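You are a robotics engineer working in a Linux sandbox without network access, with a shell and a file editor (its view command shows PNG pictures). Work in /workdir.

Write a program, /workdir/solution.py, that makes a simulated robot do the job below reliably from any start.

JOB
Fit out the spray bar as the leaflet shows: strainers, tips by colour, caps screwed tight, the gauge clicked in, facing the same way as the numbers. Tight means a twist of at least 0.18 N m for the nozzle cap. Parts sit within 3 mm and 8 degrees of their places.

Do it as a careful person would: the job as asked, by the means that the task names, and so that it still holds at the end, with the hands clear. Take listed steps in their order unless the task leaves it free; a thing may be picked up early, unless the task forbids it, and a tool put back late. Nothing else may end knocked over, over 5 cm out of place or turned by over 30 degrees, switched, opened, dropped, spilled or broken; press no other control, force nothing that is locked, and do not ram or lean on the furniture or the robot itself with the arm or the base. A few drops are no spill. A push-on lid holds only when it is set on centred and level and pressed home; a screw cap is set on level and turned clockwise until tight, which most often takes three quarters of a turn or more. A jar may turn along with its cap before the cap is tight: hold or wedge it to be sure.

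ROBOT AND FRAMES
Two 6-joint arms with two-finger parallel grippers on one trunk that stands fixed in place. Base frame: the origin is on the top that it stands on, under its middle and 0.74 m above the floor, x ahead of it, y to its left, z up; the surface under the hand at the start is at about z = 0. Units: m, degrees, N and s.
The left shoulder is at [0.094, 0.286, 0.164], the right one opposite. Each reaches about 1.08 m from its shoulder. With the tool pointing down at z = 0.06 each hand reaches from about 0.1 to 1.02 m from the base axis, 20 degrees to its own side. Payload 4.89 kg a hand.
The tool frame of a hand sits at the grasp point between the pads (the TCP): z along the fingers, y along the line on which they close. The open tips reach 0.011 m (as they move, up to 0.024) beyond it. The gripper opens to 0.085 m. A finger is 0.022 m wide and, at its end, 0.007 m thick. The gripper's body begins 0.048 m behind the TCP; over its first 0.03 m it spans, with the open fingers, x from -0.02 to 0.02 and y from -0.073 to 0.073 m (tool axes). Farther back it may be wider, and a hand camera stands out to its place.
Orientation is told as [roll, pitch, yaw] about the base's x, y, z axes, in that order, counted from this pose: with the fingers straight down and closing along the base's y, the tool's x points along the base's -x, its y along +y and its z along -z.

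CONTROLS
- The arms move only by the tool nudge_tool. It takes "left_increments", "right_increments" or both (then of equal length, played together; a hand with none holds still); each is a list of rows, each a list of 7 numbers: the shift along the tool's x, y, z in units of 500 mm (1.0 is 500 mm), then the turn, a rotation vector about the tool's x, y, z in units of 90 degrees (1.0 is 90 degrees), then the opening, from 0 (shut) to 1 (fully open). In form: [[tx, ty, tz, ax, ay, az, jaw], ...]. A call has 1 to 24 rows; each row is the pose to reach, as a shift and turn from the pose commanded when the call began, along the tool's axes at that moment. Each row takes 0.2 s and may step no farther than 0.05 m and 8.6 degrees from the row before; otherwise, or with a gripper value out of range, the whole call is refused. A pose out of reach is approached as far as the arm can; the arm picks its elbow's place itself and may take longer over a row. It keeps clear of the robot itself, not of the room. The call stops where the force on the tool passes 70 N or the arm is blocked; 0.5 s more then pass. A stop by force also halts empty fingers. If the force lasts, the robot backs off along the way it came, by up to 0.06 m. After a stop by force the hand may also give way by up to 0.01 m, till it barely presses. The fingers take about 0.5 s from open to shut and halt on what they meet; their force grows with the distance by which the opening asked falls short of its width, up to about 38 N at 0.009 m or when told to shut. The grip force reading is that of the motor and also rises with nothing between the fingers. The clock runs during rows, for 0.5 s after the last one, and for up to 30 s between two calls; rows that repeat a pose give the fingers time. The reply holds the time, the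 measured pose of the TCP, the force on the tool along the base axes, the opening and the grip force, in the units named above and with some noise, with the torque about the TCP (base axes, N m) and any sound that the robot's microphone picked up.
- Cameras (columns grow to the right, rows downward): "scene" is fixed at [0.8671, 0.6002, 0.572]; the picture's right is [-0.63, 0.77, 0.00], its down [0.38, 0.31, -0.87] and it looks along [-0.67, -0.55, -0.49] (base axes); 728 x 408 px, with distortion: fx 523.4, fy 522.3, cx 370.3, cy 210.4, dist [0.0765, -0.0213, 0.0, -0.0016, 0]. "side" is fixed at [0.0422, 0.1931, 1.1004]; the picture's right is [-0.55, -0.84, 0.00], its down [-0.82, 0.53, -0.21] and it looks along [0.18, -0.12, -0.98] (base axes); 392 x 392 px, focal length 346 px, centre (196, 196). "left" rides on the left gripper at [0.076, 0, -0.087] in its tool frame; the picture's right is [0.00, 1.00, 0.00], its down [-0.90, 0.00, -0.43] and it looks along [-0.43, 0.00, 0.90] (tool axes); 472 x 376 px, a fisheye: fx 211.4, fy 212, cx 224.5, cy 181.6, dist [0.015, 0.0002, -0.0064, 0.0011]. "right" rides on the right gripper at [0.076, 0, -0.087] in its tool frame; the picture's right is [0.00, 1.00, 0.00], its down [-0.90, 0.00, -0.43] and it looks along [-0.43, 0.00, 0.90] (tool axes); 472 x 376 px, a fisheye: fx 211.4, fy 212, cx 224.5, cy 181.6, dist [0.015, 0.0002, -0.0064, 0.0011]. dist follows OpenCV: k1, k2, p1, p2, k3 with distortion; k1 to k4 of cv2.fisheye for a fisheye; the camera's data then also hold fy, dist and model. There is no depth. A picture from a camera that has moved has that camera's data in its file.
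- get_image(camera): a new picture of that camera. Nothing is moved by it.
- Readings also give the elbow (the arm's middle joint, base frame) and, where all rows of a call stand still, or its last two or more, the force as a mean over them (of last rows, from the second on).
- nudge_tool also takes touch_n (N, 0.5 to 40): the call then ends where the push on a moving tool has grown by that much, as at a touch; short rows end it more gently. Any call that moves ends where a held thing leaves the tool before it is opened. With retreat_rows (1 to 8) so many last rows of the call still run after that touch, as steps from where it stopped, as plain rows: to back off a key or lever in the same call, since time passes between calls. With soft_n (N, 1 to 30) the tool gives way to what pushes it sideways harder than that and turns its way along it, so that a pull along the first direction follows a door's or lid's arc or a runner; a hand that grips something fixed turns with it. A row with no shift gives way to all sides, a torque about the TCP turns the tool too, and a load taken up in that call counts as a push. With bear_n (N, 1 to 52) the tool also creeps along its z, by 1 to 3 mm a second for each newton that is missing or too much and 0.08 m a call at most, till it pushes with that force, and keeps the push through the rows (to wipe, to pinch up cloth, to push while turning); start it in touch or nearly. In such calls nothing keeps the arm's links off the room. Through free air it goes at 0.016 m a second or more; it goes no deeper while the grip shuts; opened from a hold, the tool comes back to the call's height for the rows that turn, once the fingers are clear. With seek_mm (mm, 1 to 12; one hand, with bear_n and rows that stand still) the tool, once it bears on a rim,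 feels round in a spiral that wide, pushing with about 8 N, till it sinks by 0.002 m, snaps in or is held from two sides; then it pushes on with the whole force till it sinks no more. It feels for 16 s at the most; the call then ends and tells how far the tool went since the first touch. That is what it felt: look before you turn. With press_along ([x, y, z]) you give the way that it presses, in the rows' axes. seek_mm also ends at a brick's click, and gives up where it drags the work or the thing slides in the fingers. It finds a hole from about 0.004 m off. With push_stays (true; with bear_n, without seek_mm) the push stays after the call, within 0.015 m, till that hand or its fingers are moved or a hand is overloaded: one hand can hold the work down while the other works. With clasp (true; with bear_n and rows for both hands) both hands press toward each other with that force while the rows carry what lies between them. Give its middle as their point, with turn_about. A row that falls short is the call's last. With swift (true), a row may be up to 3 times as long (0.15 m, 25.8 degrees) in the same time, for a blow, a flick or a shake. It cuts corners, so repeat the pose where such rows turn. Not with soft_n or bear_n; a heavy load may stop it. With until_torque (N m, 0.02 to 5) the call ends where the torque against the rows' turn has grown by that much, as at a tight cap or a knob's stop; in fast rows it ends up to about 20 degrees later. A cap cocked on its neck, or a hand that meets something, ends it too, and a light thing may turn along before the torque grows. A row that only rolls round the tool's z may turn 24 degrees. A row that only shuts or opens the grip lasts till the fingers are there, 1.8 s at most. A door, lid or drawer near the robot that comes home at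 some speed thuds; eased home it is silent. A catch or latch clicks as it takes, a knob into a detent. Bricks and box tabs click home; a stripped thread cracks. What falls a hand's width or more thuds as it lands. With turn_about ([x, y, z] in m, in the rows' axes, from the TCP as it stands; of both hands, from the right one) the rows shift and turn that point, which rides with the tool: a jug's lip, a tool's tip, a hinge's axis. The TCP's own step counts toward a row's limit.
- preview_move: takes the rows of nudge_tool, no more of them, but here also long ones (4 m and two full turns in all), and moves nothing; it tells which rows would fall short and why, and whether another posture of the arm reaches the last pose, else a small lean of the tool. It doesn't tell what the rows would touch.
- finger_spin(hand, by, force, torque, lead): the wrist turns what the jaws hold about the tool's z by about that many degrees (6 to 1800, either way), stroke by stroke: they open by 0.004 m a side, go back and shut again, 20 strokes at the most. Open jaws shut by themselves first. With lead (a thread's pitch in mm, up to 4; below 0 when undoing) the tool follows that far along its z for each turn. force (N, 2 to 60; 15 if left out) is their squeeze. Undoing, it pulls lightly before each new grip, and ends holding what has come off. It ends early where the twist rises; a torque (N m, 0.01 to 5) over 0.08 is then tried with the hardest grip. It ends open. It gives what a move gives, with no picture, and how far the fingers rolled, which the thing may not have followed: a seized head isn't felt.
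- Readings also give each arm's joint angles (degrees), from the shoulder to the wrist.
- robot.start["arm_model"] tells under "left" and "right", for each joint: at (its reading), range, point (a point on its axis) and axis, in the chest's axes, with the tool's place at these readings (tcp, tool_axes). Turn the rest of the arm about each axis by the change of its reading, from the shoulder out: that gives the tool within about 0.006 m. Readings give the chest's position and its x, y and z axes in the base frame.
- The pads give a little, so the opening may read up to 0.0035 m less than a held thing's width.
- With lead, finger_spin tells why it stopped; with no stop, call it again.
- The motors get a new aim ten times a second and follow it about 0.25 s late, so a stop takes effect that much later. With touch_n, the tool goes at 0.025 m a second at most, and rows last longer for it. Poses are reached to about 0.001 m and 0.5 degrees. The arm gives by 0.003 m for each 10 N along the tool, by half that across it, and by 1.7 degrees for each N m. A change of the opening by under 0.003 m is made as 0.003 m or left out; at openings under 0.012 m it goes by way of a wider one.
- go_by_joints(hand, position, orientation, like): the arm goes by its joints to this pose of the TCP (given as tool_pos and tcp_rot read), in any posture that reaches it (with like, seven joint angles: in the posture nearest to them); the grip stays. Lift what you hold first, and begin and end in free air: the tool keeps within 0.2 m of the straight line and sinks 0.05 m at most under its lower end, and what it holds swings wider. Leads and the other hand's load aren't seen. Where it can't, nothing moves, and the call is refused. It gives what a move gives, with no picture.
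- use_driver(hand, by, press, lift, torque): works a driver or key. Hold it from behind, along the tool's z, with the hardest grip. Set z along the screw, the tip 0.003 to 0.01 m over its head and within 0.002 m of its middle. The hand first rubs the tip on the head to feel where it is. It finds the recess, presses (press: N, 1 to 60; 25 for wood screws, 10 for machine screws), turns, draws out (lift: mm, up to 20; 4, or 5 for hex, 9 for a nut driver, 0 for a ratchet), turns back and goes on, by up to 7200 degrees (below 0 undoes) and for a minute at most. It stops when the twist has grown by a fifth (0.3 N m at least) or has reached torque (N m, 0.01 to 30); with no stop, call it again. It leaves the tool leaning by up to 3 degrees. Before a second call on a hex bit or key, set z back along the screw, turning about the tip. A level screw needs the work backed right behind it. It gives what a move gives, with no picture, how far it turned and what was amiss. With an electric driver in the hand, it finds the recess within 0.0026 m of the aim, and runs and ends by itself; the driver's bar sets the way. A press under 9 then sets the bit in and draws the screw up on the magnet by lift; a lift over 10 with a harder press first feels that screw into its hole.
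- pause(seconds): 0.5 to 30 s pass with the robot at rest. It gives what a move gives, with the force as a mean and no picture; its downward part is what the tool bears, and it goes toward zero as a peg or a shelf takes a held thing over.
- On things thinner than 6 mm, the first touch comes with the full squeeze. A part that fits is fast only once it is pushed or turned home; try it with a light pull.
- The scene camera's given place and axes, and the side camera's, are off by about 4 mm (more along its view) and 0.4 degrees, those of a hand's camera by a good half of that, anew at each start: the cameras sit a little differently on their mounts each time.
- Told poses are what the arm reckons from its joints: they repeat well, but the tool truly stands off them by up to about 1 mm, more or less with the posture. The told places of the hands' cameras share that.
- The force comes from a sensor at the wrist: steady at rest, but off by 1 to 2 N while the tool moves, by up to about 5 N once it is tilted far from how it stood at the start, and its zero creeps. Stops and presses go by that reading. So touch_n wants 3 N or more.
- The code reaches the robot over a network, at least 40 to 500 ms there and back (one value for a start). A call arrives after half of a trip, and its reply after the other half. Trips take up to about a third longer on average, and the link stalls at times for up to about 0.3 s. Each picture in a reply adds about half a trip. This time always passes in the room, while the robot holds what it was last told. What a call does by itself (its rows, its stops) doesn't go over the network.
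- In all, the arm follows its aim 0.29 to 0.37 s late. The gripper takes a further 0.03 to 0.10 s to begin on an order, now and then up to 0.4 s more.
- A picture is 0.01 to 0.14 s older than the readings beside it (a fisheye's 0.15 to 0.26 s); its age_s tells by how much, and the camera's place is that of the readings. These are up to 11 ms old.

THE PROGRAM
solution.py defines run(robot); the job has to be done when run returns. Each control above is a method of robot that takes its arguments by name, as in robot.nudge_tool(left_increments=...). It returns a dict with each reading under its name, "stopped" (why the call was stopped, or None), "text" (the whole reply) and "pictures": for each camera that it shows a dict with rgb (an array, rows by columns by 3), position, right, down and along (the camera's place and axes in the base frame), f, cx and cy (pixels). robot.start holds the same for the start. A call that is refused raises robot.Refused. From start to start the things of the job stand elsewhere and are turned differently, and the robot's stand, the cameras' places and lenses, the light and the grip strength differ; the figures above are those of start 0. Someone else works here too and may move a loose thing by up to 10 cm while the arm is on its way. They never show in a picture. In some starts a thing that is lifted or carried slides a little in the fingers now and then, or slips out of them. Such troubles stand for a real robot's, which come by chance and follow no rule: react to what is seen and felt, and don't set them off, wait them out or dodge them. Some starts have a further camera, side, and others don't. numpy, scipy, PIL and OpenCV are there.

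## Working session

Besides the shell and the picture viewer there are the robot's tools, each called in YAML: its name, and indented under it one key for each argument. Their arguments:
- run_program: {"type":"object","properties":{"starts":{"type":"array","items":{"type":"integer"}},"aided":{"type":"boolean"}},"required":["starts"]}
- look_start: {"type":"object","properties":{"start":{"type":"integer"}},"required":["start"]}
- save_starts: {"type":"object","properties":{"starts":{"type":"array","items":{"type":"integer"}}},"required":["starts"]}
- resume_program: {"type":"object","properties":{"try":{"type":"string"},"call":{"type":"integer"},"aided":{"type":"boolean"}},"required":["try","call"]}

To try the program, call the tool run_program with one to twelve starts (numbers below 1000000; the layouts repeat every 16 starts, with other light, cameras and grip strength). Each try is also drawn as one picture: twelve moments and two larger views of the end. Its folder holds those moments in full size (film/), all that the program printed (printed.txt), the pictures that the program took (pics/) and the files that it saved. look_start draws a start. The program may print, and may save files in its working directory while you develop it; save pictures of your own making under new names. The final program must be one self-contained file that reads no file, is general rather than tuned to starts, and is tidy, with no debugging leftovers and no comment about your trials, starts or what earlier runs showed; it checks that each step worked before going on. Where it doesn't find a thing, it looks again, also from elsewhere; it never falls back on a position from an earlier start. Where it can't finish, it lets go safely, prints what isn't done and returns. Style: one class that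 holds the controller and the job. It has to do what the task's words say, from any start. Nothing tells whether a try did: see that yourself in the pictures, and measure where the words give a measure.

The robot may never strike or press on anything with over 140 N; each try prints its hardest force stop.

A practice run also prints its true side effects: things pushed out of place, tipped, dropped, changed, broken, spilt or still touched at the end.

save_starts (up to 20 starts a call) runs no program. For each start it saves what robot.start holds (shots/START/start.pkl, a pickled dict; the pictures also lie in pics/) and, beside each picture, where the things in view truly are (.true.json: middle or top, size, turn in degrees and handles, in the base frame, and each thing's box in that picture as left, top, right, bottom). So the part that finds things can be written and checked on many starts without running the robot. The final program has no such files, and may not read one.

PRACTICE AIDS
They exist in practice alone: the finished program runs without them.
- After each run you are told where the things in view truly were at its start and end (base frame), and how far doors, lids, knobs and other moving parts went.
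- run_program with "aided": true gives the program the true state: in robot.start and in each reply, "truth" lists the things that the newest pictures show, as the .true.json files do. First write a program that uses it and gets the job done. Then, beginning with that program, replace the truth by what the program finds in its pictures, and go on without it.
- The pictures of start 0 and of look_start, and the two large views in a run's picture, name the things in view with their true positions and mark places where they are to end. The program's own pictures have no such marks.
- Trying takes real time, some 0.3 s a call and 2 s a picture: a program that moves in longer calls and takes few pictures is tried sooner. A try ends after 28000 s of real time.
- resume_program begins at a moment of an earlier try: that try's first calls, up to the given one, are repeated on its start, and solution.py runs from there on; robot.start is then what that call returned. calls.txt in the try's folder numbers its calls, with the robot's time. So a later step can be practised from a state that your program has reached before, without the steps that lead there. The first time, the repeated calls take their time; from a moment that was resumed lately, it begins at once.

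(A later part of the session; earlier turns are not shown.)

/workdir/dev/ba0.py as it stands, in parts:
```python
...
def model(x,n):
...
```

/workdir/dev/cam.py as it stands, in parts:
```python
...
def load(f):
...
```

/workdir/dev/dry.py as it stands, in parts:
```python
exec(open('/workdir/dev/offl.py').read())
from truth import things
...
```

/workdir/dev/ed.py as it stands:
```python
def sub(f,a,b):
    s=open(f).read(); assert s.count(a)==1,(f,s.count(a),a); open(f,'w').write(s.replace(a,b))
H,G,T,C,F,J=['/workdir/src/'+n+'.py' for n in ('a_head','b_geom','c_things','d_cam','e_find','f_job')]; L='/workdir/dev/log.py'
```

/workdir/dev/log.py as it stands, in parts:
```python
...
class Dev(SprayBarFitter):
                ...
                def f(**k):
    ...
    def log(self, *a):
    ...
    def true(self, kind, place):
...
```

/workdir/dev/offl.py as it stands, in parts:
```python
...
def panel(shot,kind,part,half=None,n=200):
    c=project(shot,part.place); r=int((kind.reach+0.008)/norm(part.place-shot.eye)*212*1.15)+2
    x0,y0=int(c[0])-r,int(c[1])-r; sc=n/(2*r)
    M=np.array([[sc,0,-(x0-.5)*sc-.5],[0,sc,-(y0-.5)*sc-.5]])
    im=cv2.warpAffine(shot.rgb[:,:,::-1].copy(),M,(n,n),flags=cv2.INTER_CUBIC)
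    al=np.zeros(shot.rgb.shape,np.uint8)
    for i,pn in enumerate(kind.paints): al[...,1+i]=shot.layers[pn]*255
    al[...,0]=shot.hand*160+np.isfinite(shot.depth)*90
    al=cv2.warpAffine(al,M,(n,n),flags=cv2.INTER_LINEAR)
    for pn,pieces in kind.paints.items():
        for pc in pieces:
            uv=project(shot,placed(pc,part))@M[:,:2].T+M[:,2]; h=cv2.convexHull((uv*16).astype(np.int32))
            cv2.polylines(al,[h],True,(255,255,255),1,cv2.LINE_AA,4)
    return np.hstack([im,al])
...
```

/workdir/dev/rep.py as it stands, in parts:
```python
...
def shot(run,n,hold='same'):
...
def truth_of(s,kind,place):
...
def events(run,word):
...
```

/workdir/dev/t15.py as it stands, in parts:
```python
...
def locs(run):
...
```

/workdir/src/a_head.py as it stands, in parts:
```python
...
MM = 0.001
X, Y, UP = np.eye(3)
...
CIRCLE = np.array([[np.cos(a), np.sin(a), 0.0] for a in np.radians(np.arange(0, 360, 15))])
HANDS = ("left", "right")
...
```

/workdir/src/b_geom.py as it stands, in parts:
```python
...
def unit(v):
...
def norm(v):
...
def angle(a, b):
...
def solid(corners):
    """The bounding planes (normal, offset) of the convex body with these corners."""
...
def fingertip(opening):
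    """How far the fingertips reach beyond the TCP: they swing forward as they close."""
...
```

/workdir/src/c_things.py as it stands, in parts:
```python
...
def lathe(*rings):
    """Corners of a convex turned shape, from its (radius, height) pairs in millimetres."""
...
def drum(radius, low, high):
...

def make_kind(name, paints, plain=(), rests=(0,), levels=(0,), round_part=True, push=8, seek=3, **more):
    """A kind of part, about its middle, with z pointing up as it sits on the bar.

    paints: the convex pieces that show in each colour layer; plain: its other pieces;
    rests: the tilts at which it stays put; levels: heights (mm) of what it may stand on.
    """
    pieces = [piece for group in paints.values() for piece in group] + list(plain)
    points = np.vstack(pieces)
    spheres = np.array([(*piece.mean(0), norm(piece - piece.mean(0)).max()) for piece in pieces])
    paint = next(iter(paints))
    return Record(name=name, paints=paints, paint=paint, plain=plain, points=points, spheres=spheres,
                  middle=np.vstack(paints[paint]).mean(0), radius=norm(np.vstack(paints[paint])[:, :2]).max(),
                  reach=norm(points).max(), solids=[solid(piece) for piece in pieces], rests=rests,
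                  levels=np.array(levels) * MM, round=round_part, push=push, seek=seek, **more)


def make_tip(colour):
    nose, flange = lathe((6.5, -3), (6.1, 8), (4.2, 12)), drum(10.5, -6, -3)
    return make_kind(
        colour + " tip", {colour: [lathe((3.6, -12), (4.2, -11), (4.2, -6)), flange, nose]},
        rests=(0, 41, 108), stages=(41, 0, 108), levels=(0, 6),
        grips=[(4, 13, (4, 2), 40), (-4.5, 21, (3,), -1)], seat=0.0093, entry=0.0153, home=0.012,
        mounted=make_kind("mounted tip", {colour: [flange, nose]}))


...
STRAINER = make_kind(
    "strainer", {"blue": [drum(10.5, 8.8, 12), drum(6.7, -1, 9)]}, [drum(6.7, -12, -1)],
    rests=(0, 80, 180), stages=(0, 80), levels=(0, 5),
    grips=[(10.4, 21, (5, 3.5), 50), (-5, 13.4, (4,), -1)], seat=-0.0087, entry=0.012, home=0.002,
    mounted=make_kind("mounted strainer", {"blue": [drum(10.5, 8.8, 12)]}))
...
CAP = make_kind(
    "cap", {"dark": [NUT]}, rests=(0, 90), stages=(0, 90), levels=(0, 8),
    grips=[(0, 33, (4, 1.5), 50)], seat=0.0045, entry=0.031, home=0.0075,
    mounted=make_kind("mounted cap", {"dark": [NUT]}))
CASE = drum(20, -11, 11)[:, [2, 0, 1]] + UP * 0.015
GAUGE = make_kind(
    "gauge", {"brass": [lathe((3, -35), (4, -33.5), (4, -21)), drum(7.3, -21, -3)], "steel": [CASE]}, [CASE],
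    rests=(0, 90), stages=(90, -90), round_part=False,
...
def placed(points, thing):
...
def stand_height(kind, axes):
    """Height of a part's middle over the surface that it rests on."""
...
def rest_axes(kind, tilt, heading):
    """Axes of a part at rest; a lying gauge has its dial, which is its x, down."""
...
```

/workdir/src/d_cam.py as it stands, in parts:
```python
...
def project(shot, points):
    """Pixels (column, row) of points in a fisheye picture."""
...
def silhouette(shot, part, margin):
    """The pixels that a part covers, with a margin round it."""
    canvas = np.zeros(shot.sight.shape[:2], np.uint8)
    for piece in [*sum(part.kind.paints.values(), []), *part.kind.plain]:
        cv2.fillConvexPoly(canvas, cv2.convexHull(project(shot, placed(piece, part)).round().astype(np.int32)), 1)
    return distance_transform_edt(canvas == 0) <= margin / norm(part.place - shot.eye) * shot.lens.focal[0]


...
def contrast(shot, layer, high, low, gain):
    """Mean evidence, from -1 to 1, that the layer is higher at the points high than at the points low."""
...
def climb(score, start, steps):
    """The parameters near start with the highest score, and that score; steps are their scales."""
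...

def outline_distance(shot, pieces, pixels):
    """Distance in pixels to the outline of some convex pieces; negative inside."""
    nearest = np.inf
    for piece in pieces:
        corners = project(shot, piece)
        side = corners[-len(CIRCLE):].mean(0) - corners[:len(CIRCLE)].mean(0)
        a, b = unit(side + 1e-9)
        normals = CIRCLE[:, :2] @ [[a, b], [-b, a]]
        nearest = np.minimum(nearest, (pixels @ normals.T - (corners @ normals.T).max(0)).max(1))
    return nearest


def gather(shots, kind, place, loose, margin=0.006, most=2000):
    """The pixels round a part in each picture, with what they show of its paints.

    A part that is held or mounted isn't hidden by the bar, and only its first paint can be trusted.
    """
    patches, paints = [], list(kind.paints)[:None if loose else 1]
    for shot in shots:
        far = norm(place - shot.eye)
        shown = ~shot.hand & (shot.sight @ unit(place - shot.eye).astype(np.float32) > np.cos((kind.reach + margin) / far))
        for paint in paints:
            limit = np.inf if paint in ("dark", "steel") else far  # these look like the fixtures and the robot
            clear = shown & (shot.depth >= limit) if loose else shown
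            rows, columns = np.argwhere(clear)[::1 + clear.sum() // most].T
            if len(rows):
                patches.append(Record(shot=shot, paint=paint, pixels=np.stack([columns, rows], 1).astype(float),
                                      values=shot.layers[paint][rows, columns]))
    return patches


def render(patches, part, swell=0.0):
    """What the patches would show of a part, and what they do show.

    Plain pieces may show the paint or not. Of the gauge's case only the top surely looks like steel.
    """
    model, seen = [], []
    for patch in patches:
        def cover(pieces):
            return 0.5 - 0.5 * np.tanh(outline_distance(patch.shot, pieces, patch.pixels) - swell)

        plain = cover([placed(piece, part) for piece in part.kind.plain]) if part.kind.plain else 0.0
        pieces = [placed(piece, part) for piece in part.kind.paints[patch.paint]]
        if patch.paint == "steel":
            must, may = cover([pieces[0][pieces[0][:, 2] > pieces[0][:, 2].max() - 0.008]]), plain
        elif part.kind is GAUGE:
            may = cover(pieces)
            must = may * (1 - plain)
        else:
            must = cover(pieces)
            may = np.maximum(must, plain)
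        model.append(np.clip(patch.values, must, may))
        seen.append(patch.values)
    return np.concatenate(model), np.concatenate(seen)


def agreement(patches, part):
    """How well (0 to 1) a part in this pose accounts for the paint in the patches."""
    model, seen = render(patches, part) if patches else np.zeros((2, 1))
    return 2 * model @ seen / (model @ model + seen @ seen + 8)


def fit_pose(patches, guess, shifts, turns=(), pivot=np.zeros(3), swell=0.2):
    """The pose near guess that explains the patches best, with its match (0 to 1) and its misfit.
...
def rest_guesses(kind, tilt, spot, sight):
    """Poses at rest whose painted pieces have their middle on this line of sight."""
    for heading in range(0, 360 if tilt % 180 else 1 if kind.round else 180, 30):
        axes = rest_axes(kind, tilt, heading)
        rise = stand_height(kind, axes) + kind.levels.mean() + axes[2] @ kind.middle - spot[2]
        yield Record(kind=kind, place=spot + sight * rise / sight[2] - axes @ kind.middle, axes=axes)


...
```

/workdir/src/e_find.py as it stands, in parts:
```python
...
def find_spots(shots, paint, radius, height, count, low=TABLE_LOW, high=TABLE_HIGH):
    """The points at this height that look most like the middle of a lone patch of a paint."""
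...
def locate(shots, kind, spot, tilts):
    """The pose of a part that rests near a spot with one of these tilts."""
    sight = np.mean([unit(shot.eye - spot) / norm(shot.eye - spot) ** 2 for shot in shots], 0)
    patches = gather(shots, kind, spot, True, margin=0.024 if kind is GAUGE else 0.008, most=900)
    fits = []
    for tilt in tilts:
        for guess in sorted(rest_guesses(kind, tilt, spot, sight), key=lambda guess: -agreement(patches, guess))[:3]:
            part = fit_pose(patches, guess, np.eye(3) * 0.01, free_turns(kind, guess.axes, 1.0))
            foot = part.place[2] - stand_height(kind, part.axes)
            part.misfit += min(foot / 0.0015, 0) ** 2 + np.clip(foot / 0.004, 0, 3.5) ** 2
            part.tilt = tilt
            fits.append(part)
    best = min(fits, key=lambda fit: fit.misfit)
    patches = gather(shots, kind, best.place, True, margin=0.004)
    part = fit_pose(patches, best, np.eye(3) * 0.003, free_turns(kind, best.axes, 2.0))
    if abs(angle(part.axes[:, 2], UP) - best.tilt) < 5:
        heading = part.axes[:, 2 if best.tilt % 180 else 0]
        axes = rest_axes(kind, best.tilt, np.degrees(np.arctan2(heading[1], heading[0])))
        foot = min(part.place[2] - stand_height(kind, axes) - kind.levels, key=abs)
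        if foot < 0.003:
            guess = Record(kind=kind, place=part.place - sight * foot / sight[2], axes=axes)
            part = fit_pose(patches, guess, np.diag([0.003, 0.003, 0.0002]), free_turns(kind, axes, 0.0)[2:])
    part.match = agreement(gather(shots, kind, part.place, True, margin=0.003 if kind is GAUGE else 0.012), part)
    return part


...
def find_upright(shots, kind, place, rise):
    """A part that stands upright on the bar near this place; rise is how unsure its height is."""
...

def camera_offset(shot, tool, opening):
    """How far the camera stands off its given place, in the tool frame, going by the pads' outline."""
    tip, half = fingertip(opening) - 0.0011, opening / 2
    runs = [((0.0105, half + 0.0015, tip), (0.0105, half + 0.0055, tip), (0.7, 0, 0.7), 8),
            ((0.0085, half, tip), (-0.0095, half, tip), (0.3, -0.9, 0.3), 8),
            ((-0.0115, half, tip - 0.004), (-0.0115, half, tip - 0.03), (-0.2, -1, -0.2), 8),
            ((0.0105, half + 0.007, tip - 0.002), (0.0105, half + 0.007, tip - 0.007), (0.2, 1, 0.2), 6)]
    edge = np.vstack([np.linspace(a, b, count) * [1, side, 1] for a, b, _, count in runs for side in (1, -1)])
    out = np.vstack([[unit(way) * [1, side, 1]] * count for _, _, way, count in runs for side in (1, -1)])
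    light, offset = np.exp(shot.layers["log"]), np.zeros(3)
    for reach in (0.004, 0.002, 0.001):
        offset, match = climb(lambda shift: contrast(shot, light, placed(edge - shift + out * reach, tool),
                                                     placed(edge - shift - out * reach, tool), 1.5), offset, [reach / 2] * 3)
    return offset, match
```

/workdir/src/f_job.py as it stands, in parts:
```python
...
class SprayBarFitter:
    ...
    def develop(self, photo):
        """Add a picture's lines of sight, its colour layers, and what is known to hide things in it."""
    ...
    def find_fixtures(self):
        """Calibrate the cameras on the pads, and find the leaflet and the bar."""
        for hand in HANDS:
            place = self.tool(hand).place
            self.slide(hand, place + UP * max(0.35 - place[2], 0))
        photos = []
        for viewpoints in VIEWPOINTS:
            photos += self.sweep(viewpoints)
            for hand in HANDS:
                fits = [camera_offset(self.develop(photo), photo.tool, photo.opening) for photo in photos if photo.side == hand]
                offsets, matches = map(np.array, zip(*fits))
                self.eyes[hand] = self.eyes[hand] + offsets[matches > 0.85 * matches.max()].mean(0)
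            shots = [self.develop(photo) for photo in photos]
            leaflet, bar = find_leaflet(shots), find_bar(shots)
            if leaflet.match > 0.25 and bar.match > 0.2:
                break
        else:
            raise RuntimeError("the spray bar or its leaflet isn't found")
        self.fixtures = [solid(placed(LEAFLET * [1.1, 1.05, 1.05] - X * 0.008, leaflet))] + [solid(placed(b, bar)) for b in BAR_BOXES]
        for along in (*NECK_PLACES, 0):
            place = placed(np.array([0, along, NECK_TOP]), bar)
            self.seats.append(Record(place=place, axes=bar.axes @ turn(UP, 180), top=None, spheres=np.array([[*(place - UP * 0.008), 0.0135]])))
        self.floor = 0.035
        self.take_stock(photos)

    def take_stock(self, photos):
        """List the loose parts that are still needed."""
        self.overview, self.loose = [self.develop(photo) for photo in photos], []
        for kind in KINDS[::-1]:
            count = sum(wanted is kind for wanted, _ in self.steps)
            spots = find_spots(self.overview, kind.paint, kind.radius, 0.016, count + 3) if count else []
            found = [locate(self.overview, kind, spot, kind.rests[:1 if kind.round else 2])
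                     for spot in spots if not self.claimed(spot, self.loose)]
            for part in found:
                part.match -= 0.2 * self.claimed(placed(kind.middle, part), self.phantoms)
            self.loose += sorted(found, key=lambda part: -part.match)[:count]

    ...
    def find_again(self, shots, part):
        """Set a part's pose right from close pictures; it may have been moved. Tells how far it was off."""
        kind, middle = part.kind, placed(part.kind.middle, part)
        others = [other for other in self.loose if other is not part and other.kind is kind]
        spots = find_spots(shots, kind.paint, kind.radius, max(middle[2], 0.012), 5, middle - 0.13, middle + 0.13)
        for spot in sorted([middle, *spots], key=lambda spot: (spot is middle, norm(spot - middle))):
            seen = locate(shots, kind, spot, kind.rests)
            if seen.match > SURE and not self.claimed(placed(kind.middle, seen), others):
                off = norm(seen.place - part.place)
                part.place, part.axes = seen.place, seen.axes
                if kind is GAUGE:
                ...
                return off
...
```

View /workdir/v/a.png

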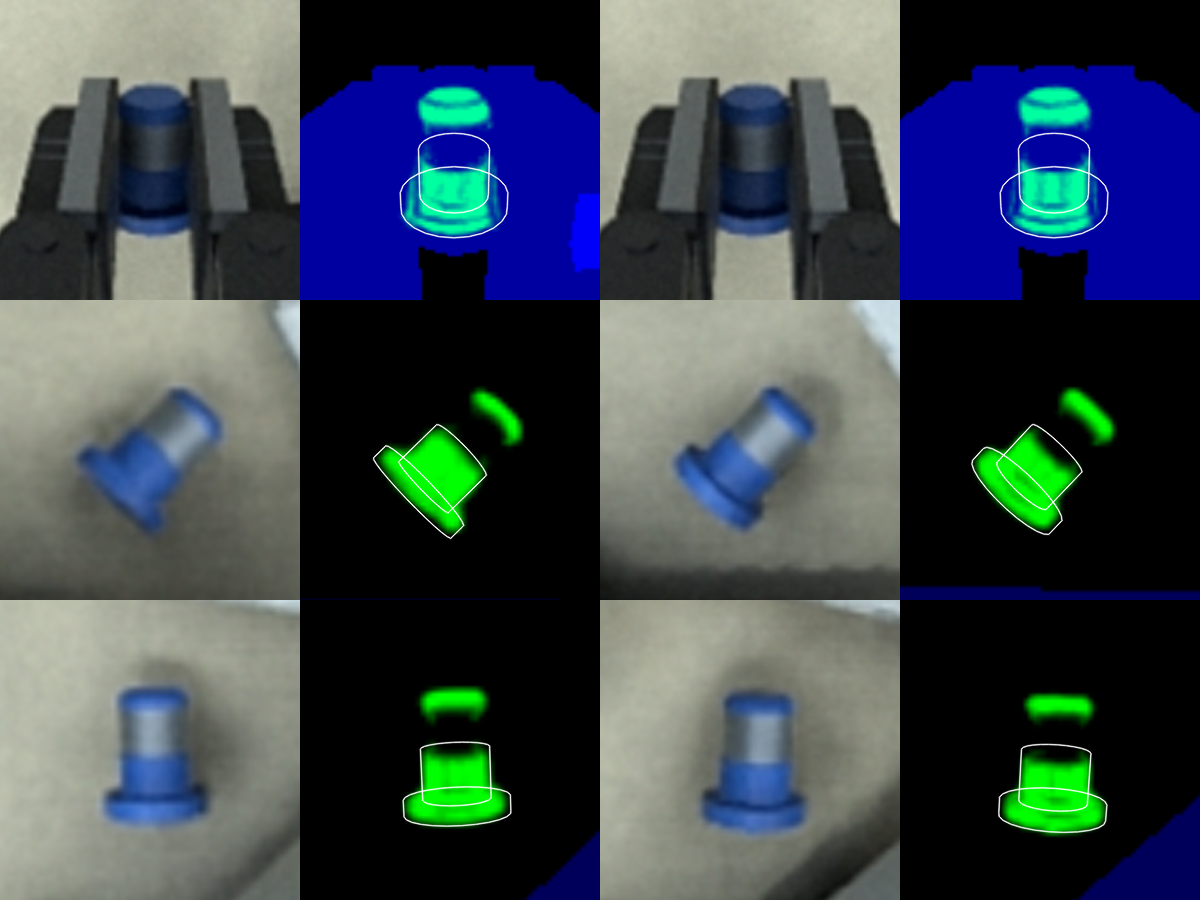

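```bash
cd /workdir && python3 - <<'E'
exec(open('dev/ed.py').read())
sub(T,'''    paints: the convex pieces that show in each colour layer; plain: its other pieces;
    rests: the tilts at which it stays put; levels: heights (mm) of what it may stand on.
    """
    pieces = [piece for group in paints.values() for piece in group] + list(plain)
    points = np.vstack(pieces)
    spheres = np.array([(*piece.mean(0), norm(piece - piece.mean(0)).max()) for piece in pieces])
    paint = next(iter(paints))
    return Record(name=name, paints=paints, paint=paint, plain=plain, points=points, spheres=spheres,
                  middle=np.vstack(paints[paint]).mean(0), radius=norm(np.vstack(paints[paint])[:, :2]).max(),
                  reach=norm(points).max(), solids=[solid(piece) for piece in pieces], rests=rests,
                  levels=np.array(levels) * MM, round=round_part, push=push, seek=seek, **more)
''','''    paints: the convex pieces that show in each colour layer; plain: its other pieces;
    rests: the tilts at which it stays put; tray: height (mm) of what it may stand on in place of the table.
    """
    pieces = [(paint, piece) for paint, group in [*paints.items(), (None, plain)] for piece in group]
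    shapes = [piece for _, piece in pieces]
    points, painted = np.vstack(shapes), np.vstack(next(iter(paints.values()))[:2])
    spheres = np.array([(*piece.mean(0), norm(piece - piece.mean(0)).max()) for piece in shapes])
    return Record(name=name, paints=list(paints), pieces=pieces, points=points, spheres=spheres,
                  middle=painted.mean(0), radius=norm(painted[:, :2]).max(), reach=norm(points).max(),
                  solids=[solid(piece) for piece in shapes], rests=rests, tray=tray * MM, round=round_part,
                  push=push, seek=seek, **more)
''')
sub(T,"rests=(0,), levels=(0,), round_part","rests=(0,), tray=0, round_part")
sub(T,"{colour: [lathe((3.6, -12), (4.2, -11), (4.2, -6)), flange, nose]}","{colour: [flange, nose, lathe((3.6, -12), (4.2, -11), (4.2, -6))]}")
sub(T,"levels=(0, 6)","tray=6"); sub(T,"levels=(0, 5)","tray=5"); sub(T,"levels=(0, 8)","tray=8")
sub(T,'''{"blue": [drum(10.5, 8.8, 12), drum(6.7, -1, 9)]}, [drum(6.7, -12, -1)],''','''{"blue": [drum(10.5, 8.8, 12), drum(6.7, 0, 9), drum(6.7, -12, -10)]}, [drum(6.7, -10, 0)],''')
sub(T,''', "steel": [CASE]}, [CASE],''',''', "steel": [CASE]},''')
sub(C,'''    for piece in [*sum(part.kind.paints.values(), []), *part.kind.plain]:''','''    for _, piece in part.kind.pieces:''')
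sub(C,'''def outline_distance(shot, pieces, pixels):
    """Distance in pixels to the outline of some convex pieces; negative inside."""
    nearest = np.inf
    for piece in pieces:
        corners = project(shot, piece)
        side = corners[-len(CIRCLE):].mean(0) - corners[:len(CIRCLE)].mean(0)
        a, b = unit(side + 1e-9)
        normals = CIRCLE[:, :2] @ [[a, b], [-b, a]]
        nearest = np.minimum(nearest, (pixels @ normals.T - (corners @ normals.T).max(0)).max(1))
    return nearest
''','''def coverage(patch, piece, swell):
    """How much (0 to 1) of each pixel of a patch a convex piece covers, when it is fattened by swell pixels."""
    corners = project(patch.shot, piece)
    a, b = unit(corners[-len(CIRCLE):].mean(0) - corners[:len(CIRCLE)].mean(0) + 1e-9)
    normals = CIRCLE[:, :2] @ [[a, b], [-b, a]]
    return 0.5 - 0.5 * np.tanh((patch.pixels @ normals.T - (corners @ normals.T).max(0)).max(1) - swell)
''')
sub(C,"list(kind.paints)[:None if loose else 1]","kind.paints[:None if loose else 1]")
s=open(C).read(); a=s.index("    model, seen = [], []\n"); b=s.index("def agreement")
s=s[:a]+'''    pieces, model = [(paint, placed(piece, part)) for paint, piece in part.kind.pieces], []
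    for patch in patches:
        must = may = 0.0
        for paint, piece in sorted(pieces, key=lambda item: -norm(item[1].mean(0) - patch.shot.eye)):
            cover = coverage(patch, piece, swell)
            if paint in (patch.paint, None):
                may = np.maximum(may, cover)
            if paint == patch.paint == "steel":
                cover = coverage(patch, piece[piece[:, 2] > piece[:, 2].max() - 0.008], swell)
            must = np.maximum(must, cover) if paint == patch.paint else np.minimum(must, 1 - cover)
        model.append(np.clip(patch.values, must, may))
    return np.concatenate(model), np.concatenate([patch.values for patch in patches])


'''+s[b:]
open(C,'w').write(s)
sub(C,"kind.levels.mean()","kind.tray / 2")
sub(F,"foot = min(part.place[2] - stand_height(kind, axes) - kind.levels, key=abs)","levels = np.array([0, 0 if best.tilt else kind.tray])\n        foot = min(part.place[2] - stand_height(kind, axes) - levels, key=abs)")
sub(J,"find_spots(self.overview, kind.paint,","find_spots(self.overview, kind.paints[0],")
sub(J,"find_spots(shots, kind.paint,","find_spots(shots, kind.paints[0],")
sub('dev/offl.py','''    for pn,pieces in kind.paints.items():
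        for pc in pieces:''','''    for pn,pc in kind.pieces:
        if pn:''')
E
cat dev/load.py; cat > dev/t19.py <<'E'
exec(open('/workdir/dev/t15.py').read().split("if __name__")[0])
import glob
D=[]
for run in sorted(glob.glob('/workdir/runs/01[1-3]*')):
    run=run.split('/')[-1]
    for n,l in events(run,'locate strainer'):
        if ' t0 h' in l: continue
        m=re.search(r'\((.*?)\) t(\d+) h(\S+) m(\S+)',l)
        if float(m[4])<0.8: continue
        D.append((run,n,[shot(run,n),shot(run,n+1)],Record(kind=STRAINER,place=np.array(m[1].split(),float)*MM,axes=rest_axes(STRAINER,80,float(m[3])))))
print([(d[0],d[1]) for d in D])
def mk(u): return make_kind('s',{"blue":[drum(u[0],u[1],12),drum(u[2],u[3],9),drum(u[4],-12,u[5])]},[drum(u[2],u[5],u[3])])
def cost(u):
    k=mk(u); return -sum(fit_pose(gather(ss,k,p.place,True,0.004),Record(kind=k,place=p.place,axes=p.axes),np.eye(3)*0.002,[UP*10,X*1,Y*1]).misfit for _,_,ss,p in D[:6])
u0=np.array([10.5,8.8,6.7,0,6.7,-10]); print(cost(u0))
r=minimize(lambda u:-cost(u),u0,method='Nelder-Mead',options=dict(initial_simplex=u0+np.vstack([np.zeros(6),np.eye(6)*0.5]),maxfev=120)); print(r.x.round(2),r.fun)
E
OMP_NUM_THREADS=1 python3 dev/t19.py
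```

```text
import sys,pickle,glob,time,json
sys.path.insert(0,'/workdir/dev')
exec(''.join(open(f).read() for f in sorted(glob.glob('/workdir/src/?_*.py')) if 'c_cam' not in f))
from mont import mont
[('013_start18', 23), ('013_start18', 25), ('013_start20', 23), ('013_start20', 25), ('013_start20', 29), ('013_start27', 23), ('013_start27', 25)]
-187.96605037042738
[  9.29   8.42   6.74   3.84   3.25 -11.97] 50.153865848422434
```

```bash
cd /workdir && python3 - <<'E'
s=open('dev/t19.py').read()
s=s.replace(''']},[drum(u[2],u[5],u[3])])''','''],"red":[drum(u[2],u[5],u[3])]})''').replace("p.place,True,0.004)","p.place,False,0.004)")
open('dev/t19.py','w').write(s)
E
OMP_NUM_THREADS=1 python3 dev/t19.py
```

```text
[('013_start18', 23), ('013_start18', 25), ('013_start20', 23), ('013_start20', 25), ('013_start20', 29), ('013_start27', 23), ('013_start27', 25)]
-234.3653998412417
[ 9.24  8.04  6.61  0.41  5.52 -8.8 ] 101.3365453067391
```

```bash
cd /workdir && python3 - <<'E'
import json,glob
d=json.load(open(glob.glob('shots/2/**/*side.true.json',recursive=True)[0] if glob.glob('shots/2/**/*side.true.json',recursive=True) else glob.glob('shots/2/**/*scene.true.json',recursive=True)[0])); d=d if isinstance(d,list) else d['things']
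seen=set()
for t in d:
    if (t['name'],t.get('tilt')) not in seen: seen.add((t['name'],t.get('tilt'))); print(t)
exec(open('dev/ed.py').read())
sub(T,"[drum(10.5, 8.8, 12), drum(6.7, 0, 9), drum(6.7, -12, -10)]}, [drum(6.7, -10, 0)]","[drum(10.3, 8.8, 12), drum(6.7, 0.4, 9), drum(6.2, -12, -9.5)]}, [drum(6.7, -10.5, 0.4)]")
E
cat > dev/t20.py <<'E'
# re-run all close locates of some runs with the present code, against the truth
exec(open('/workdir/dev/t15.py').read().split("if __name__")[0])
for run in sys.argv[2:]:
    for n,kind,p,m,e in locs(run):
        if kind.name[-3:] not in sys.argv[1] or m<0.7: continue
        ss=[shot(run,n),shot(run,n+1)]; t=truth_of(ss[1],kind,p)
        if 'lying' in sys.argv[1] and t['tilt']<5: continue
        q=locate(ss,kind,placed(kind.middle,Record(place=p,axes=np.eye(3))),kind.rests)
        print(run[4:],n,kind.name[:5],'old',e,m,'new',((np.array(t['centre'])-q.place)*1e3).round(1),'%.2f t%.0f/%d'%(q.match,angle(q.axes[:,2],UP),t['tilt']))
E
export OMP_NUM_THREADS=1; (python3 dev/t20.py ner 013_start18 013_start20 013_start27 > v/o1.txt &  python3 dev/t20.py tip,uge,lying 013_start17 013_start19 013_start23 013_start27 013_start30 > v/o2.txt; wait); cat v/o1.txt v/o2.txt; python3 dev/t9.py ner 013_start18 013_start20 013_start27
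```

```text
{'name': 'nozzle strainer', 'centre': [0.097, 0.239, 0.017], 'size': [0.021, 0.021, 0.024], 'yaw': -56.0, 'tilt': 0, 'foot_top_z': [0.005, 0.029]}
{'name': 'spray tip', 'centre': [0.381, 0.15, 0.012], 'size': [0.021, 0.021, 0.024], 'yaw': -75.0, 'tilt': 0, 'foot_top_z': [0.0, 0.024]}
{'name': 'nozzle strainer', 'centre': [0.2, 0.066, 0.008], 'size': [0.021, 0.021, 0.024], 'yaw': -168.0, 'tilt': 80, 'foot_top_z': [-0.006, 0.023], 'box': [170, 214, 178, 220]}
{'name': 'nozzle cap', 'centre': [0.363, -0.261, 0.01], 'size': [0.034, 0.034, 0.019], 'yaw': -19.0, 'tilt': 0, 'foot_top_z': [0.0, 0.019], 'box': [271, 245, 282, 256]}
{'name': 'pressure gauge', 'centre': [0.434, -0.273, 0.011], 'size': [0.04, 0.022, 0.07], 'yaw': 16.0, 'tilt': 90, 'foot_top_z': [0.0, 0.022], 'box': [285, 237, 306, 251]}
{'name': 'leaflet', 'centre': [0.596, -0.154, 0.133], 'size': [0.42, 0.193, 0.265], 'yaw': -91.0, 'tilt': 0, 'foot_top_z': [0.0, 0.265], 'box': [243, 139, 381, 252]}
{'name': 'blue gauge block', 'centre': [0.375, -0.37, 0.011], 'size': [0.07, 0.052, 0.021], 'yaw': -90.0, 'tilt': 0, 'foot_top_z': [0.0, 0.021], 'box': [291, 257, 321, 282]}
{'name': 'black tip block', 'centre': [0.295, 0.245, 0.006], 'size': [0.196, 0.048, 0.012], 'yaw': -90.0, 'tilt': 0, 'foot_top_z': [0.0, 0.012], 'box': [149, 169, 188, 197]}
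start18 5 strai old [ 0.2 -0.5 -0. ] 0.94 new [ 0.2 -0.5 -0.1] 0.95 t0/0
start18 11 strai old [-0.3 -0.4  0. ] 0.96 new [-0.3 -0.4  0. ] 0.97 t0/0
start18 17 strai old [ 0.3 -0.5 -0.1] 0.96 new [ 0.2 -0.2 -0. ] 0.97 t0/0
start18 23 strai old [-0.5  0.2 -0.8] 0.93 new [-2.6  9.8 -0.7] 0.79 t80/80
start18 25 strai old [-0.8  0.4 -0.8] 0.91 new [-0.7  0.3 -0.6] 0.95 t80/80
start20 5 strai old [-0. -0.  0.] 0.94 new [-0. -0.  0.] 0.94 t0/0
start20 11 strai old [0.7 0.2 0.1] 0.94 new [0.7 0.2 0.1] 0.95 t0/0
start20 17 strai old [0.2 0.  0.1] 0.95 new [0.2 0.  0. ] 0.95 t0/0
start20 23 strai old [-0.6 -0.4 -0.8] 0.9 new [-0.6 -0.5 -0.6] 0.94 t80/80
start20 25 strai old [ 0.7 -0.8  0.4] 0.91 new [-0.3 -0.8 -0.6] 0.94 t80/80
start20 29 strai old [-0.3  0.3 -0.9] 0.94 new [ -3.6 -12.   -0.6] 0.84 t80/80
start27 5 strai old [-0.1 -0.1  0. ] 0.94 new [-0.1 -0.1  0. ] 0.95 t0/0
start27 11 strai old [ 0.5 -0.4  0.1] 0.95 new [ 0.5 -0.4  0. ] 0.95 t0/0
start27 17 strai old [ 0.1 -0.5  0. ] 0.95 new [ 0.1 -0.5  0. ] 0.95 t0/0
start27 23 strai old [ 0.1 -0.1 -0.8] 0.94 new [-7.7 -5.4 -0.6] 0.81 t80/80
start27 25 strai old [ 0.2  0.3 -0.8] 0.94 new [-11.3   4.9  -0.6] 0.83 t80/80
start17 31 red t old [-0.6  0.1 -0. ] 0.95 new [-0.6  0.1 -0. ] 0.95 t108/109
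start17 33 red t old [-0.5  0.5 -0.1] 0.97 new [-0.5  0.5 -0.1] 0.97 t108/109
start17 37 red t old [-0.9 -0.5 -0.5] 0.98 new [-0.9 -0.5 -0.5] 0.98 t41/41
start17 85 gauge old [-0.3 -1.   0.1] 0.98 new [ -2.9 -25.6 -10. ] 0.73 t6/90
start19 35 yello old [ 0.1  0.5 -0.4] 0.97 new [ 0.1  0.5 -0.4] 0.97 t41/41
start23 41 green old [-0.  -0.3 -0. ] 0.96 new [-0.  -0.3 -0.1] 0.96 t108/108
start23 43 green old [ 1.5 -0.6 -0.3] 0.94 new [ 1.5 -0.6 -0.3] 0.94 t108/108
start23 45 green old [-1.4  0.3 -6. ] 0.95 new [-1.3  0.4 -3.7] 0.96 t108/108
start23 47 green old [ 6.5 -3.  -8.3] 0.85 new [ 1.3 -0.3 -0.2] 0.94 t108/108
start23 49 green old [-0.   0.4 -0.1] 0.94 new [-0.1  0.5 -0.1] 0.94 t108/108
start23 51 green old [ 4.4 -0.3 -5.9] 0.93 new [ 2.9 -0.2 -3.2] 0.95 t110/108
start23 53 green old [-1.3 -0.7 -6. ] 0.95 new [-1.3 -0.3 -4.1] 0.96 t109/109
start23 55 green old [ 0.   0.9 -6. ] 0.95 new [-0.1  1.  -4.5] 0.95 t107/109
start23 67 green old [-0.5 -0.1 -0.4] 0.97 new [-0.5 -0.1 -0.4] 0.97 t41/41
start23 69 green old [-0.7  0.1 -0.5] 0.97 new [-0.7  0.1 -0.5] 0.97 t41/41
start23 75 red t old [-0.5  0.1 -0. ] 0.96 new [-0.5  0.1 -0. ] 0.96 t108/108
start23 77 red t old [-0.6 -0.1 -0.1] 0.97 new [-0.6 -0.1 -0.1] 0.97 t108/108
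start23 83 red t old [ 0.1  0.3 -0. ] 0.96 new [ 0.1  0.3 -0. ] 0.96 t108/108
start27 31 red t old [-0.7 -0.  -0.1] 0.97 new [-0.7 -0.  -0.1] 0.97 t108/108
start27 33 red t old [-0.8 -0.  -0.1] 0.97 new [-0.8 -0.  -0.1] 0.97 t108/108
start27 37 red t old [-0.2  0.2 -0.4] 0.96 new [-0.2  0.2 -0.4] 0.96 t41/41
start27 51 green old [-1.5 -1.1 -6.3] 0.93 new [-0.9 -0.1 -3.8] 0.94 t41/40
start27 53 green old [ 0.2  2.3 -0.5] 0.92 new [ 0.2  2.3 -0.5] 0.92 t41/40
start27 55 green old [ 0.1  0.2 -0.4] 0.94 new [ 0.1  0.2 -0.4] 0.94 t41/41
start27 57 green old [ 0.3  0.4 -0.4] 0.94 new [ 0.3  0.3 -0.4] 0.94 t41/41
start27 93 gauge old [0.3 1.4 0. ] 0.97 new [13.5 25.6  0.1] 0.74 t90/90
start30 35 yello old [-0.2  0.1 -0.4] 0.95 new [-0.2  0.1 -0.4] 0.95 t41/41
start30 37 yello old [-1.3  0.2 -0.3] 0.96 new [-1.3  0.2 -0.3] 0.96 t41/41
start30 79 gauge old [0.1 2.  0.1] 0.98 new [ 11.8  23.7 -15.9] 0.66 t7/90
18 7 ner 20 firm 20 slid 20 [-0.2  0.1  1. ] 2.0 T [0.1 0.  0.6] 1
18 13 ner 30 firm 82 slid 81 [-0.3  0.1  0.9] 0.0 T [0.  0.4 0.1] 0
18 19 ner -30 firm 30 slid 28 [-1.2 -0.1  1.1] -1.0 T [-0.1 -0.4  0.4] 0
18 27 ner -80 firm 31 slid 28 [-1.5 -0.   1.5] 3.0 T [0.6 0.4 0.7] 80
20 7 ner 30 firm 40 slid 40 [-0.6 -0.1  0.9] 0.0 T [-0.3 -0.3 -0.1] 0
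20 13 ner 20 firm 37 slid 35 [-0.2  0.1  1.4] 1.0 T [-0.2  0.1 -0.2] 0
20 19 ner 40 firm 63 slid 63 [-0.5  0.   0.7] -0.0 T [-0.4 -0.2 -0.3] 1
20 27 ner -100 firm 20 slid 14 [-1.1  0.1  1.9] 6.0 T [ 0.3  0.5 -1.8] 85
20 31 ner -50 firm 13 slid 11 [-1.1  0.1  2.1] 4.0 T [ 0.3 -0.2  0.1] 1
27 7 ner 20 firm 46 slid 45 [-0.8  0.1  0.6] 1.0 T [-0.2  0.8  0.2] 2
27 13 ner 10 firm 35 slid 35 [-0.2  0.   0.7] 1.0 T [ 0.3  0.4 -0.3] 0
27 19 ner 20 firm 8 slid 7 [-0.7 -0.1  0.5] 0.0 T [-0.5 -0.5  0.4] 0
27 27 ner -50 firm 71 slid 70 [0.3 0.1 0.2] 2.0 T [ 0.3  0.6 -0.2] 0
```

```bash
cd /workdir && python3 - <<'E'
exec(open('dev/ed.py').read())
s=open(F).read(); a=s.index("def camera_offset")
s=s[:a]+'''def camera_offset(shots):
    """How far the camera stands off its assumed place, in the tool frame, going by the outline of the open pads."""
    tip, half = fingertip(shots[0].opening) - 0.0011, shots[0].opening / 2
    runs = [((0.0105, half + 0.0015, tip), (0.0105, half + 0.0055, tip), (0.7, 0, 0.7), 8),
            ((0.0085, half, tip), (-0.0095, half, tip), (0.3, -0.9, 0.3), 8),
            ((-0.0115, half, tip - 0.004), (-0.0115, half, tip - 0.03), (-0.2, -1, -0.2), 8),
            ((0.0105, half + 0.007, tip - 0.002), (0.0105, half + 0.007, tip - 0.007), (0.2, 1, 0.2), 6)]
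    edge = np.vstack([np.linspace(a, b, count) * [1, side, 1] for a, b, _, count in runs for side in (1, -1)])
    out = np.vstack([[unit(way) * [1, side, 1]] * count for _, _, way, count in runs for side in (1, -1)])
    lights = [(shot, np.exp(shot.layers["log"])) for shot in shots]

    def score(shifts, reach):
        outside, inside = [edge - shifts[..., None, :] + out * way for way in (reach, -reach)]
        return np.mean([contrast(shot, light, placed(outside, shot.tool), placed(inside, shot.tool), 1.5)
                        for shot, light in lights], 0)

    shifts = np.array(list(product(np.linspace(-0.009, 0.009, 13), repeat=3)))
    return climb(lambda shift: score(shift, 0.001), shifts[score(shifts, 0.0015).argmax()], [0.0005] * 3)[0]
'''
open(F,'w').write(s)
sub(J,'''                fits = [camera_offset(self.develop(photo), photo.tool, photo.opening) for photo in photos if photo.side == hand]
                offsets, matches = map(np.array, zip(*fits))
                self.eyes[hand] = self.eyes[hand] + offsets[matches > 0.85 * matches.max()].mean(0)
''','''                own = [self.develop(photo) for photo in photos if photo.side == hand]
                self.eyes[hand] = self.eyes[hand] + camera_offset(own)
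''')
sub(F,"if foot < 0.003:","if foot < 0.0045:")
E
cat > dev/t17.py <<'E'
exec(open('/workdir/dev/rep.py').read())
for run in sys.argv[1:]:
    S=[shot(run,n) for n in (1,2,3,4)]; old=re.search(r'eyes \[(.*?)\]',open(f'runs/{run}/log.txt').read())[1]
    new=[camera_offset([s for s in S if s.side==h]) for h in HANDS]
    o=np.array(re.findall(r'-?[\d.]+',old),float).reshape(2,3)
    print(run,o.tolist(),'diff',(np.array(new)*1e3-o).round(1).tolist())
E
export OMP_NUM_THREADS=1; python3 dev/t17.py $(ls runs | grep 012_) > v/o1.txt & python3 dev/t17.py $(ls runs | grep 013_) > v/o2.txt; wait; cat v/o1.txt v/o2.txt
```

```text
012_start10 [[-1.4, 1.4, 2.1], [0.8, -0.8, -1.6]] diff [[-0.0, 0.0, -0.0], [0.0, 0.0, 0.0]]
012_start11 [[-2.1, 3.2, 3.7], [1.9, -0.7, 3.2]] diff [[0.0, -0.0, -0.0], [-0.0, 0.0, 0.0]]
012_start12 [[-1.6, 1.2, 2.9], [-1.4, 0.3, 0.7]] diff [[0.0, 0.0, -0.1], [-0.0, -0.0, -0.0]]
012_start13 [[-0.1, 0.8, -3.3], [-0.4, -2.0, -0.8]] diff [[0.0, 0.0, -0.0], [0.3, 0.1, -0.1]]
012_start14 [[-5.3, 0.3, 4.3], [-1.8, 2.0, 0.7]] diff [[-0.0, -0.0, -0.0], [-0.0, 0.0, -0.0]]
012_start2 [[3.3, 1.9, -2.1], [-2.3, 0.3, 1.1]] diff [[-0.0, -0.0, 0.0], [0.0, -0.0, -0.0]]
012_start3 [[-0.6, -0.2, 2.5], [-1.2, 0.5, 1.9]] diff [[0.0, 0.0, 0.1], [-0.0, -0.0, -0.0]]
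012_start4 [[-1.9, 2.9, 1.2], [1.8, -2.3, 1.9]] diff [[-0.0, -0.0, -0.0], [0.1, -0.0, -0.0]]
012_start5 [[0.6, 0.6, 1.3], [-2.1, 2.2, -0.7]] diff [[-0.0, 0.1, 0.1], [-0.0, 0.1, 0.0]]
012_start6 [[-1.5, 1.1, 2.6], [0.2, 0.7, 0.6]] diff [[-0.0, 0.0, 0.0], [-0.0, -0.0, -0.0]]
012_start7 [[-1.6, -0.2, 1.7], [0.9, 0.5, 5.8]] diff [[0.0, 0.0, -0.1], [0.0, 0.0, -0.1]]
012_start9 [[0.1, 1.2, -2.1], [1.9, 0.2, 1.1]] diff [[-0.3, -0.1, -0.1], [-0.0, 0.0, -0.0]]
013_start17 [[2.0, 1.5, -4.3], [-0.6, 2.1, -0.1]] diff [[0.2, -0.2, -0.4], [0.1, 0.0, 0.1]]
013_start18 [[-2.3, 0.4, 8.6], [-1.4, 1.9, -2.2]] diff [[0.0, 0.0, 0.1], [0.0, -0.0, -0.0]]
013_start19 [[-2.6, 2.5, 1.8], [2.1, -1.1, -3.1]] diff [[0.0, 0.0, 0.0], [-0.0, -0.0, -0.0]]
013_start20 [[-1.4, 2.8, -1.0], [-1.5, 1.8, -1.2]] diff [[-0.0, 0.0, -0.0], [-0.0, 0.0, 0.0]]
013_start22 [[-1.0, 2.1, 4.3], [-0.6, 3.2, -1.0]] diff [[-0.0, 0.0, 0.0], [0.0, 0.0, 0.1]]
013_start23 [[-1.4, 1.5, -1.3], [5.6, 4.3, -4.6]] diff [[-0.0, -0.0, -0.0], [-2.2, -1.3, 2.6]]
013_start25 [[0.4, -1.6, -4.0], [-5.0, -1.6, 3.8]] diff [[0.0, 0.0, -0.1], [0.0, -0.0, -0.0]]
013_start27 [[-1.6, 2.4, 5.0], [2.0, 1.8, -1.2]] diff [[0.0, -0.0, -0.0], [0.0, -0.0, 0.0]]
013_start28 [[-1.6, -0.2, 2.2], [1.1, -0.6, -1.5]] diff [[-0.0, -0.1, 0.1], [0.0, 0.0, -0.0]]
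013_start29 [[0.4, 0.6, -6.5], [1.2, 1.9, -1.9]] diff [[0.0, 0.0, 0.0], [-0.1, 0.0, -0.1]]
013_start30 [[0.2, 0.4, -3.9], [-2.4, -0.7, 2.4]] diff [[0.0, -0.0, -0.0], [-0.0, 0.0, 0.0]]
013_start31 [[-0.5, 0.5, -0.3], [-1.1, 1.3, 2.8]] diff [[-0.0, 0.0, 0.1], [-0.0, 0.0, 0.0]]
```

```bash
cd /workdir && python3 - <<'E'
exec(open('dev/ed.py').read())
sub(F,"shifts = np.array(list(product(np.linspace(-0.009, 0.009, 13), repeat=3)))","shifts = np.mgrid[-6:7, -6:7, -9:10].reshape(3, -1).T * 0.0015")
E
cat > dev/t21.py <<'E'
exec(open('/workdir/dev/rep.py').read())
P=[]
for run in sys.argv[1:]:
    out=[]
    for n,l in events(run,'upright mounted cap'):
        p=np.array(re.search(r'\((.*?)\)',l)[1].split(),float)*MM; d=np.array(re.search(r' d \((.*?)\)',l)[1].split(),float)*MM; g=p-d
        r=[]
        for k in (n,n-2):
            ss=[shot(run,k),shot(run,k+1)]; f=find_upright(ss,CAP.mounted,g,0.0007); r.append('%.2f/%.1f'%(f.match,norm((f.place-g)[:2])*1e3))
            if k==n and (f.match<0.8 or norm((f.place-g)[:2])>0.002): P+=[panel(s,CAP,f,n=200) for s in ss]; r[-1]+='*%d'%n
        out.append(' '.join(r))
    print(run[4:],' | '.join(out))
while len(P)%4: P.append(P[0]*0)
if P: cv2.imwrite('v/a.png',np.vstack([np.hstack(P[k:k+4]) for k in range(0,len(P),4)]))
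E
export OMP_NUM_THREADS=1; python3 dev/t21.py $(ls runs | grep -E '01[23]_')
```

```text
start10 0.85/0.8 0.62/34.8
start11 0.84/0.6 0.66/34.8
start12 0.86/0.6 0.35/11.0
start13 0.85/1.0 0.34/8.5
start14 0.85/0.3 0.29/42.0
start2 0.82/0.6 0.36/8.9
start3 0.86/0.9 0.33/11.5
start4 0.86/0.9 0.22/4.7
start5 0.85/0.1 0.12/1.8
start6 0.86/0.6 0.62/34.1
start7 0.81/1.1 0.09/1.2
start9 0.83/0.6 0.54/32.9
start17 0.86/0.6 0.19/1.9 | 0.80/0.4*71 0.14/5.0 | 0.91/0.6 0.44/0.8 | 0.83/1.1 0.30/37.4
start18 
start19 0.83/0.7 0.54/36.7 | 0.84/0.2 0.16/1.3 | 0.91/0.1 0.49/3.6 | 0.85/0.6 0.26/0.4
start20 0.80/0.1*63 0.61/33.8 | 0.81/0.5 0.48/37.8
start22 0.86/0.8 0.31/10.3 | 0.82/1.2 0.22/4.3
start23 0.85/1.5 0.59/26.7
start25 0.81/0.7 0.56/37.3 | 0.82/0.0 0.12/1.1 | 0.93/0.2 0.45/1.5 | 0.84/0.8 0.07/1.3
start27 0.86/0.2 0.31/39.1 | 0.85/0.4 0.12/2.4 | 0.90/0.2 0.47/2.7 | 0.84/0.8 0.19/3.6
start28 0.85/0.2 0.04/53.4 | 0.83/0.5 0.10/2.8
start29 0.85/0.2 0.10/1.8 | 0.84/0.8 0.13/0.4 | 0.91/0.9 0.51/3.3 | 0.84/1.2 0.27/4.9
start30 0.80/0.1*59 0.04/47.1 | 0.82/0.2 0.20/1.3 | 0.90/0.4 0.51/5.0 | 0.79/0.7*77 0.43/9.3
start31 0.86/1.1 0.21/3.0 | 0.82/1.1 0.48/39.5 | 0.92/0.3 0.52/2.3 | 0.79/0.7*79 0.38/5.0
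```

View /workdir/v/a.png

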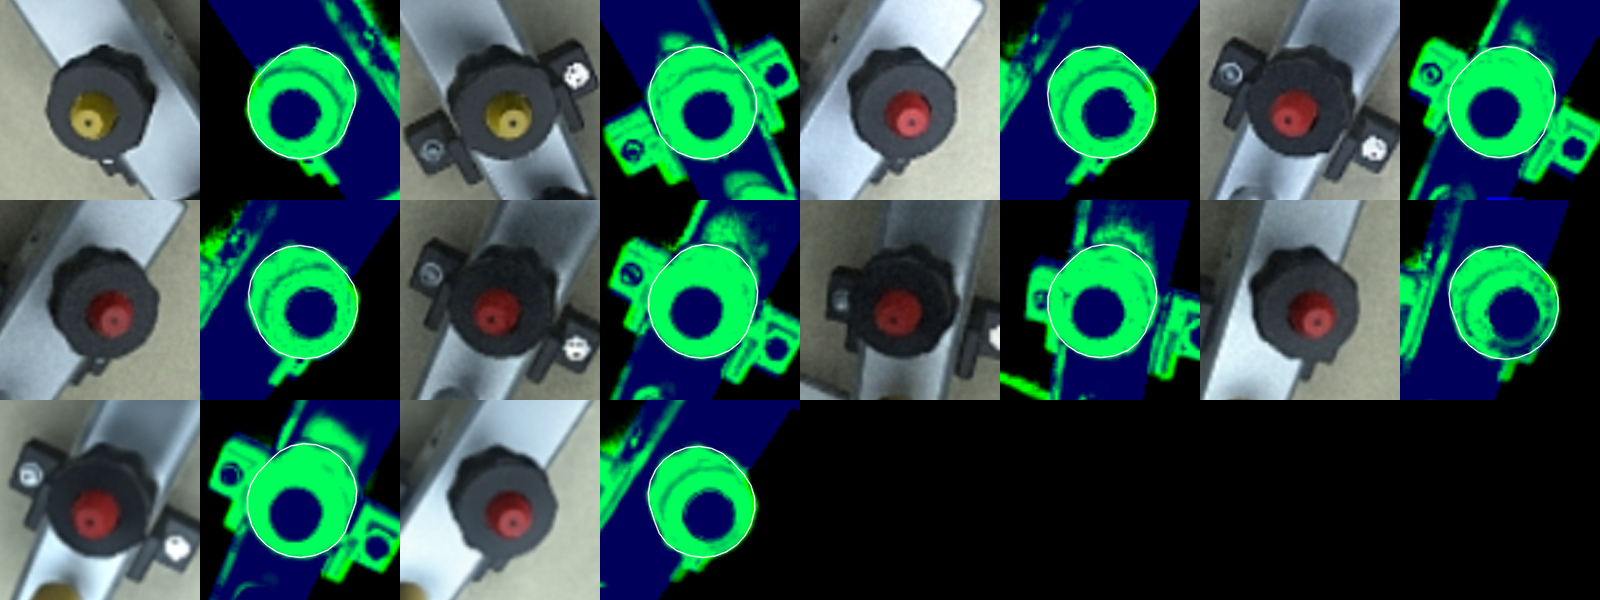

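```bash
cd /workdir && grep -h -B3 -A4 "slipped" runs/01*/log.txt | cut -c1-200
```

```text
  392 c199   plan right c4.5(2.3 1.2 1.0) lean-80 w13 tilt 28>41 STAGE (405.0 -170.0 11.4) t41
  399 c202   closed op 11.2 off (-0.2 -0.4 0.7)
  399 c203     > stopped in row 5 (right hand): the held thing left the tool;   F [-0.9, 0.2, -0.5] op 0.0
  401 c203 !! SETBACK the green tip slipped out of the fingers
  404 c205 == green tip 3 try 4 real 674
  439 c227 stock p66 eyes ['(-1.4 1.5 -1.3)', '(5.6 4.3 -4.6)'] socket (297.8 -273.1 74.5) gau[537, -325]0.95 cap[72, -265]0.96 cap[270, -442]0.95 cap[334, -415]0.93 cap[360, -547]0.93 gre[327, 138]0.
  439 c227   plan left c0.2(0.1 0.1 0.0) lean10 w13 tilt 10>10 
  452 c231   inspect p67-68 [[-13, 40, -59], [-14, -39, -60]]
--
   40 c16   plan left c0.9(0.6 0.3 0.0) lean20 w21 tilt 20>20 
   49 c19   closed op 20.0 off (0.4 -0.2 0.3)
   51 c21     > stopped in row 4 (left hand): the held thing left the tool;   F [0.7, 0.0, -0.5] op 0.0
   53 c21 !! SETBACK the strainer slipped out of the fingers
   53 c21 == strainer 1 try 1 real 94
   53 c21   plan left c0.7(0.4 0.3 0.0) lean20 w21 tilt 20>20 
   60 c25   inspect p7-8 [[-11, -40, -60], [-12, 40, -59]]
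   60 c25   locate strainer (357.3 436.4 12.0) t0 h0 m0.94 TRUE-est (-0.3 -0.4 0.0) t0 y116
--
  321 c144   plan left c0.6(0.5 0.1 0.0) lean10 w13 tilt 10>10 
  330 c147   closed op 13.3 off (0.5 0.1 0.8)
  332 c149     > stopped in row 13 (left hand): the held thing left the tool;  heard: thud F [0.0, 0.6, 0.0] op 0.0
  336 c149 !! SETBACK the yellow tip slipped out of the fingers
  336 c149 == yellow tip 2 try 1 real 558
  355 c159 stock p46 eyes ['(-1.6 -0.2 2.2)', '(1.1 -0.6 -1.5)'] socket (300.0 -171.4 74.5) gau[434, -458]0.95 cap[148, -304]0.97 cap[208, -319]0.96 cap[207, -239]0.96 cap[407, -163]0.95 gre[332, 210]
  355 c159   plan left c0.0(0.0 0.0 0.0) lean0 w13 tilt 0>0 
  367 c163   inspect p47-48 [[-14, 40, -60], [-15, -40, -60]]
```

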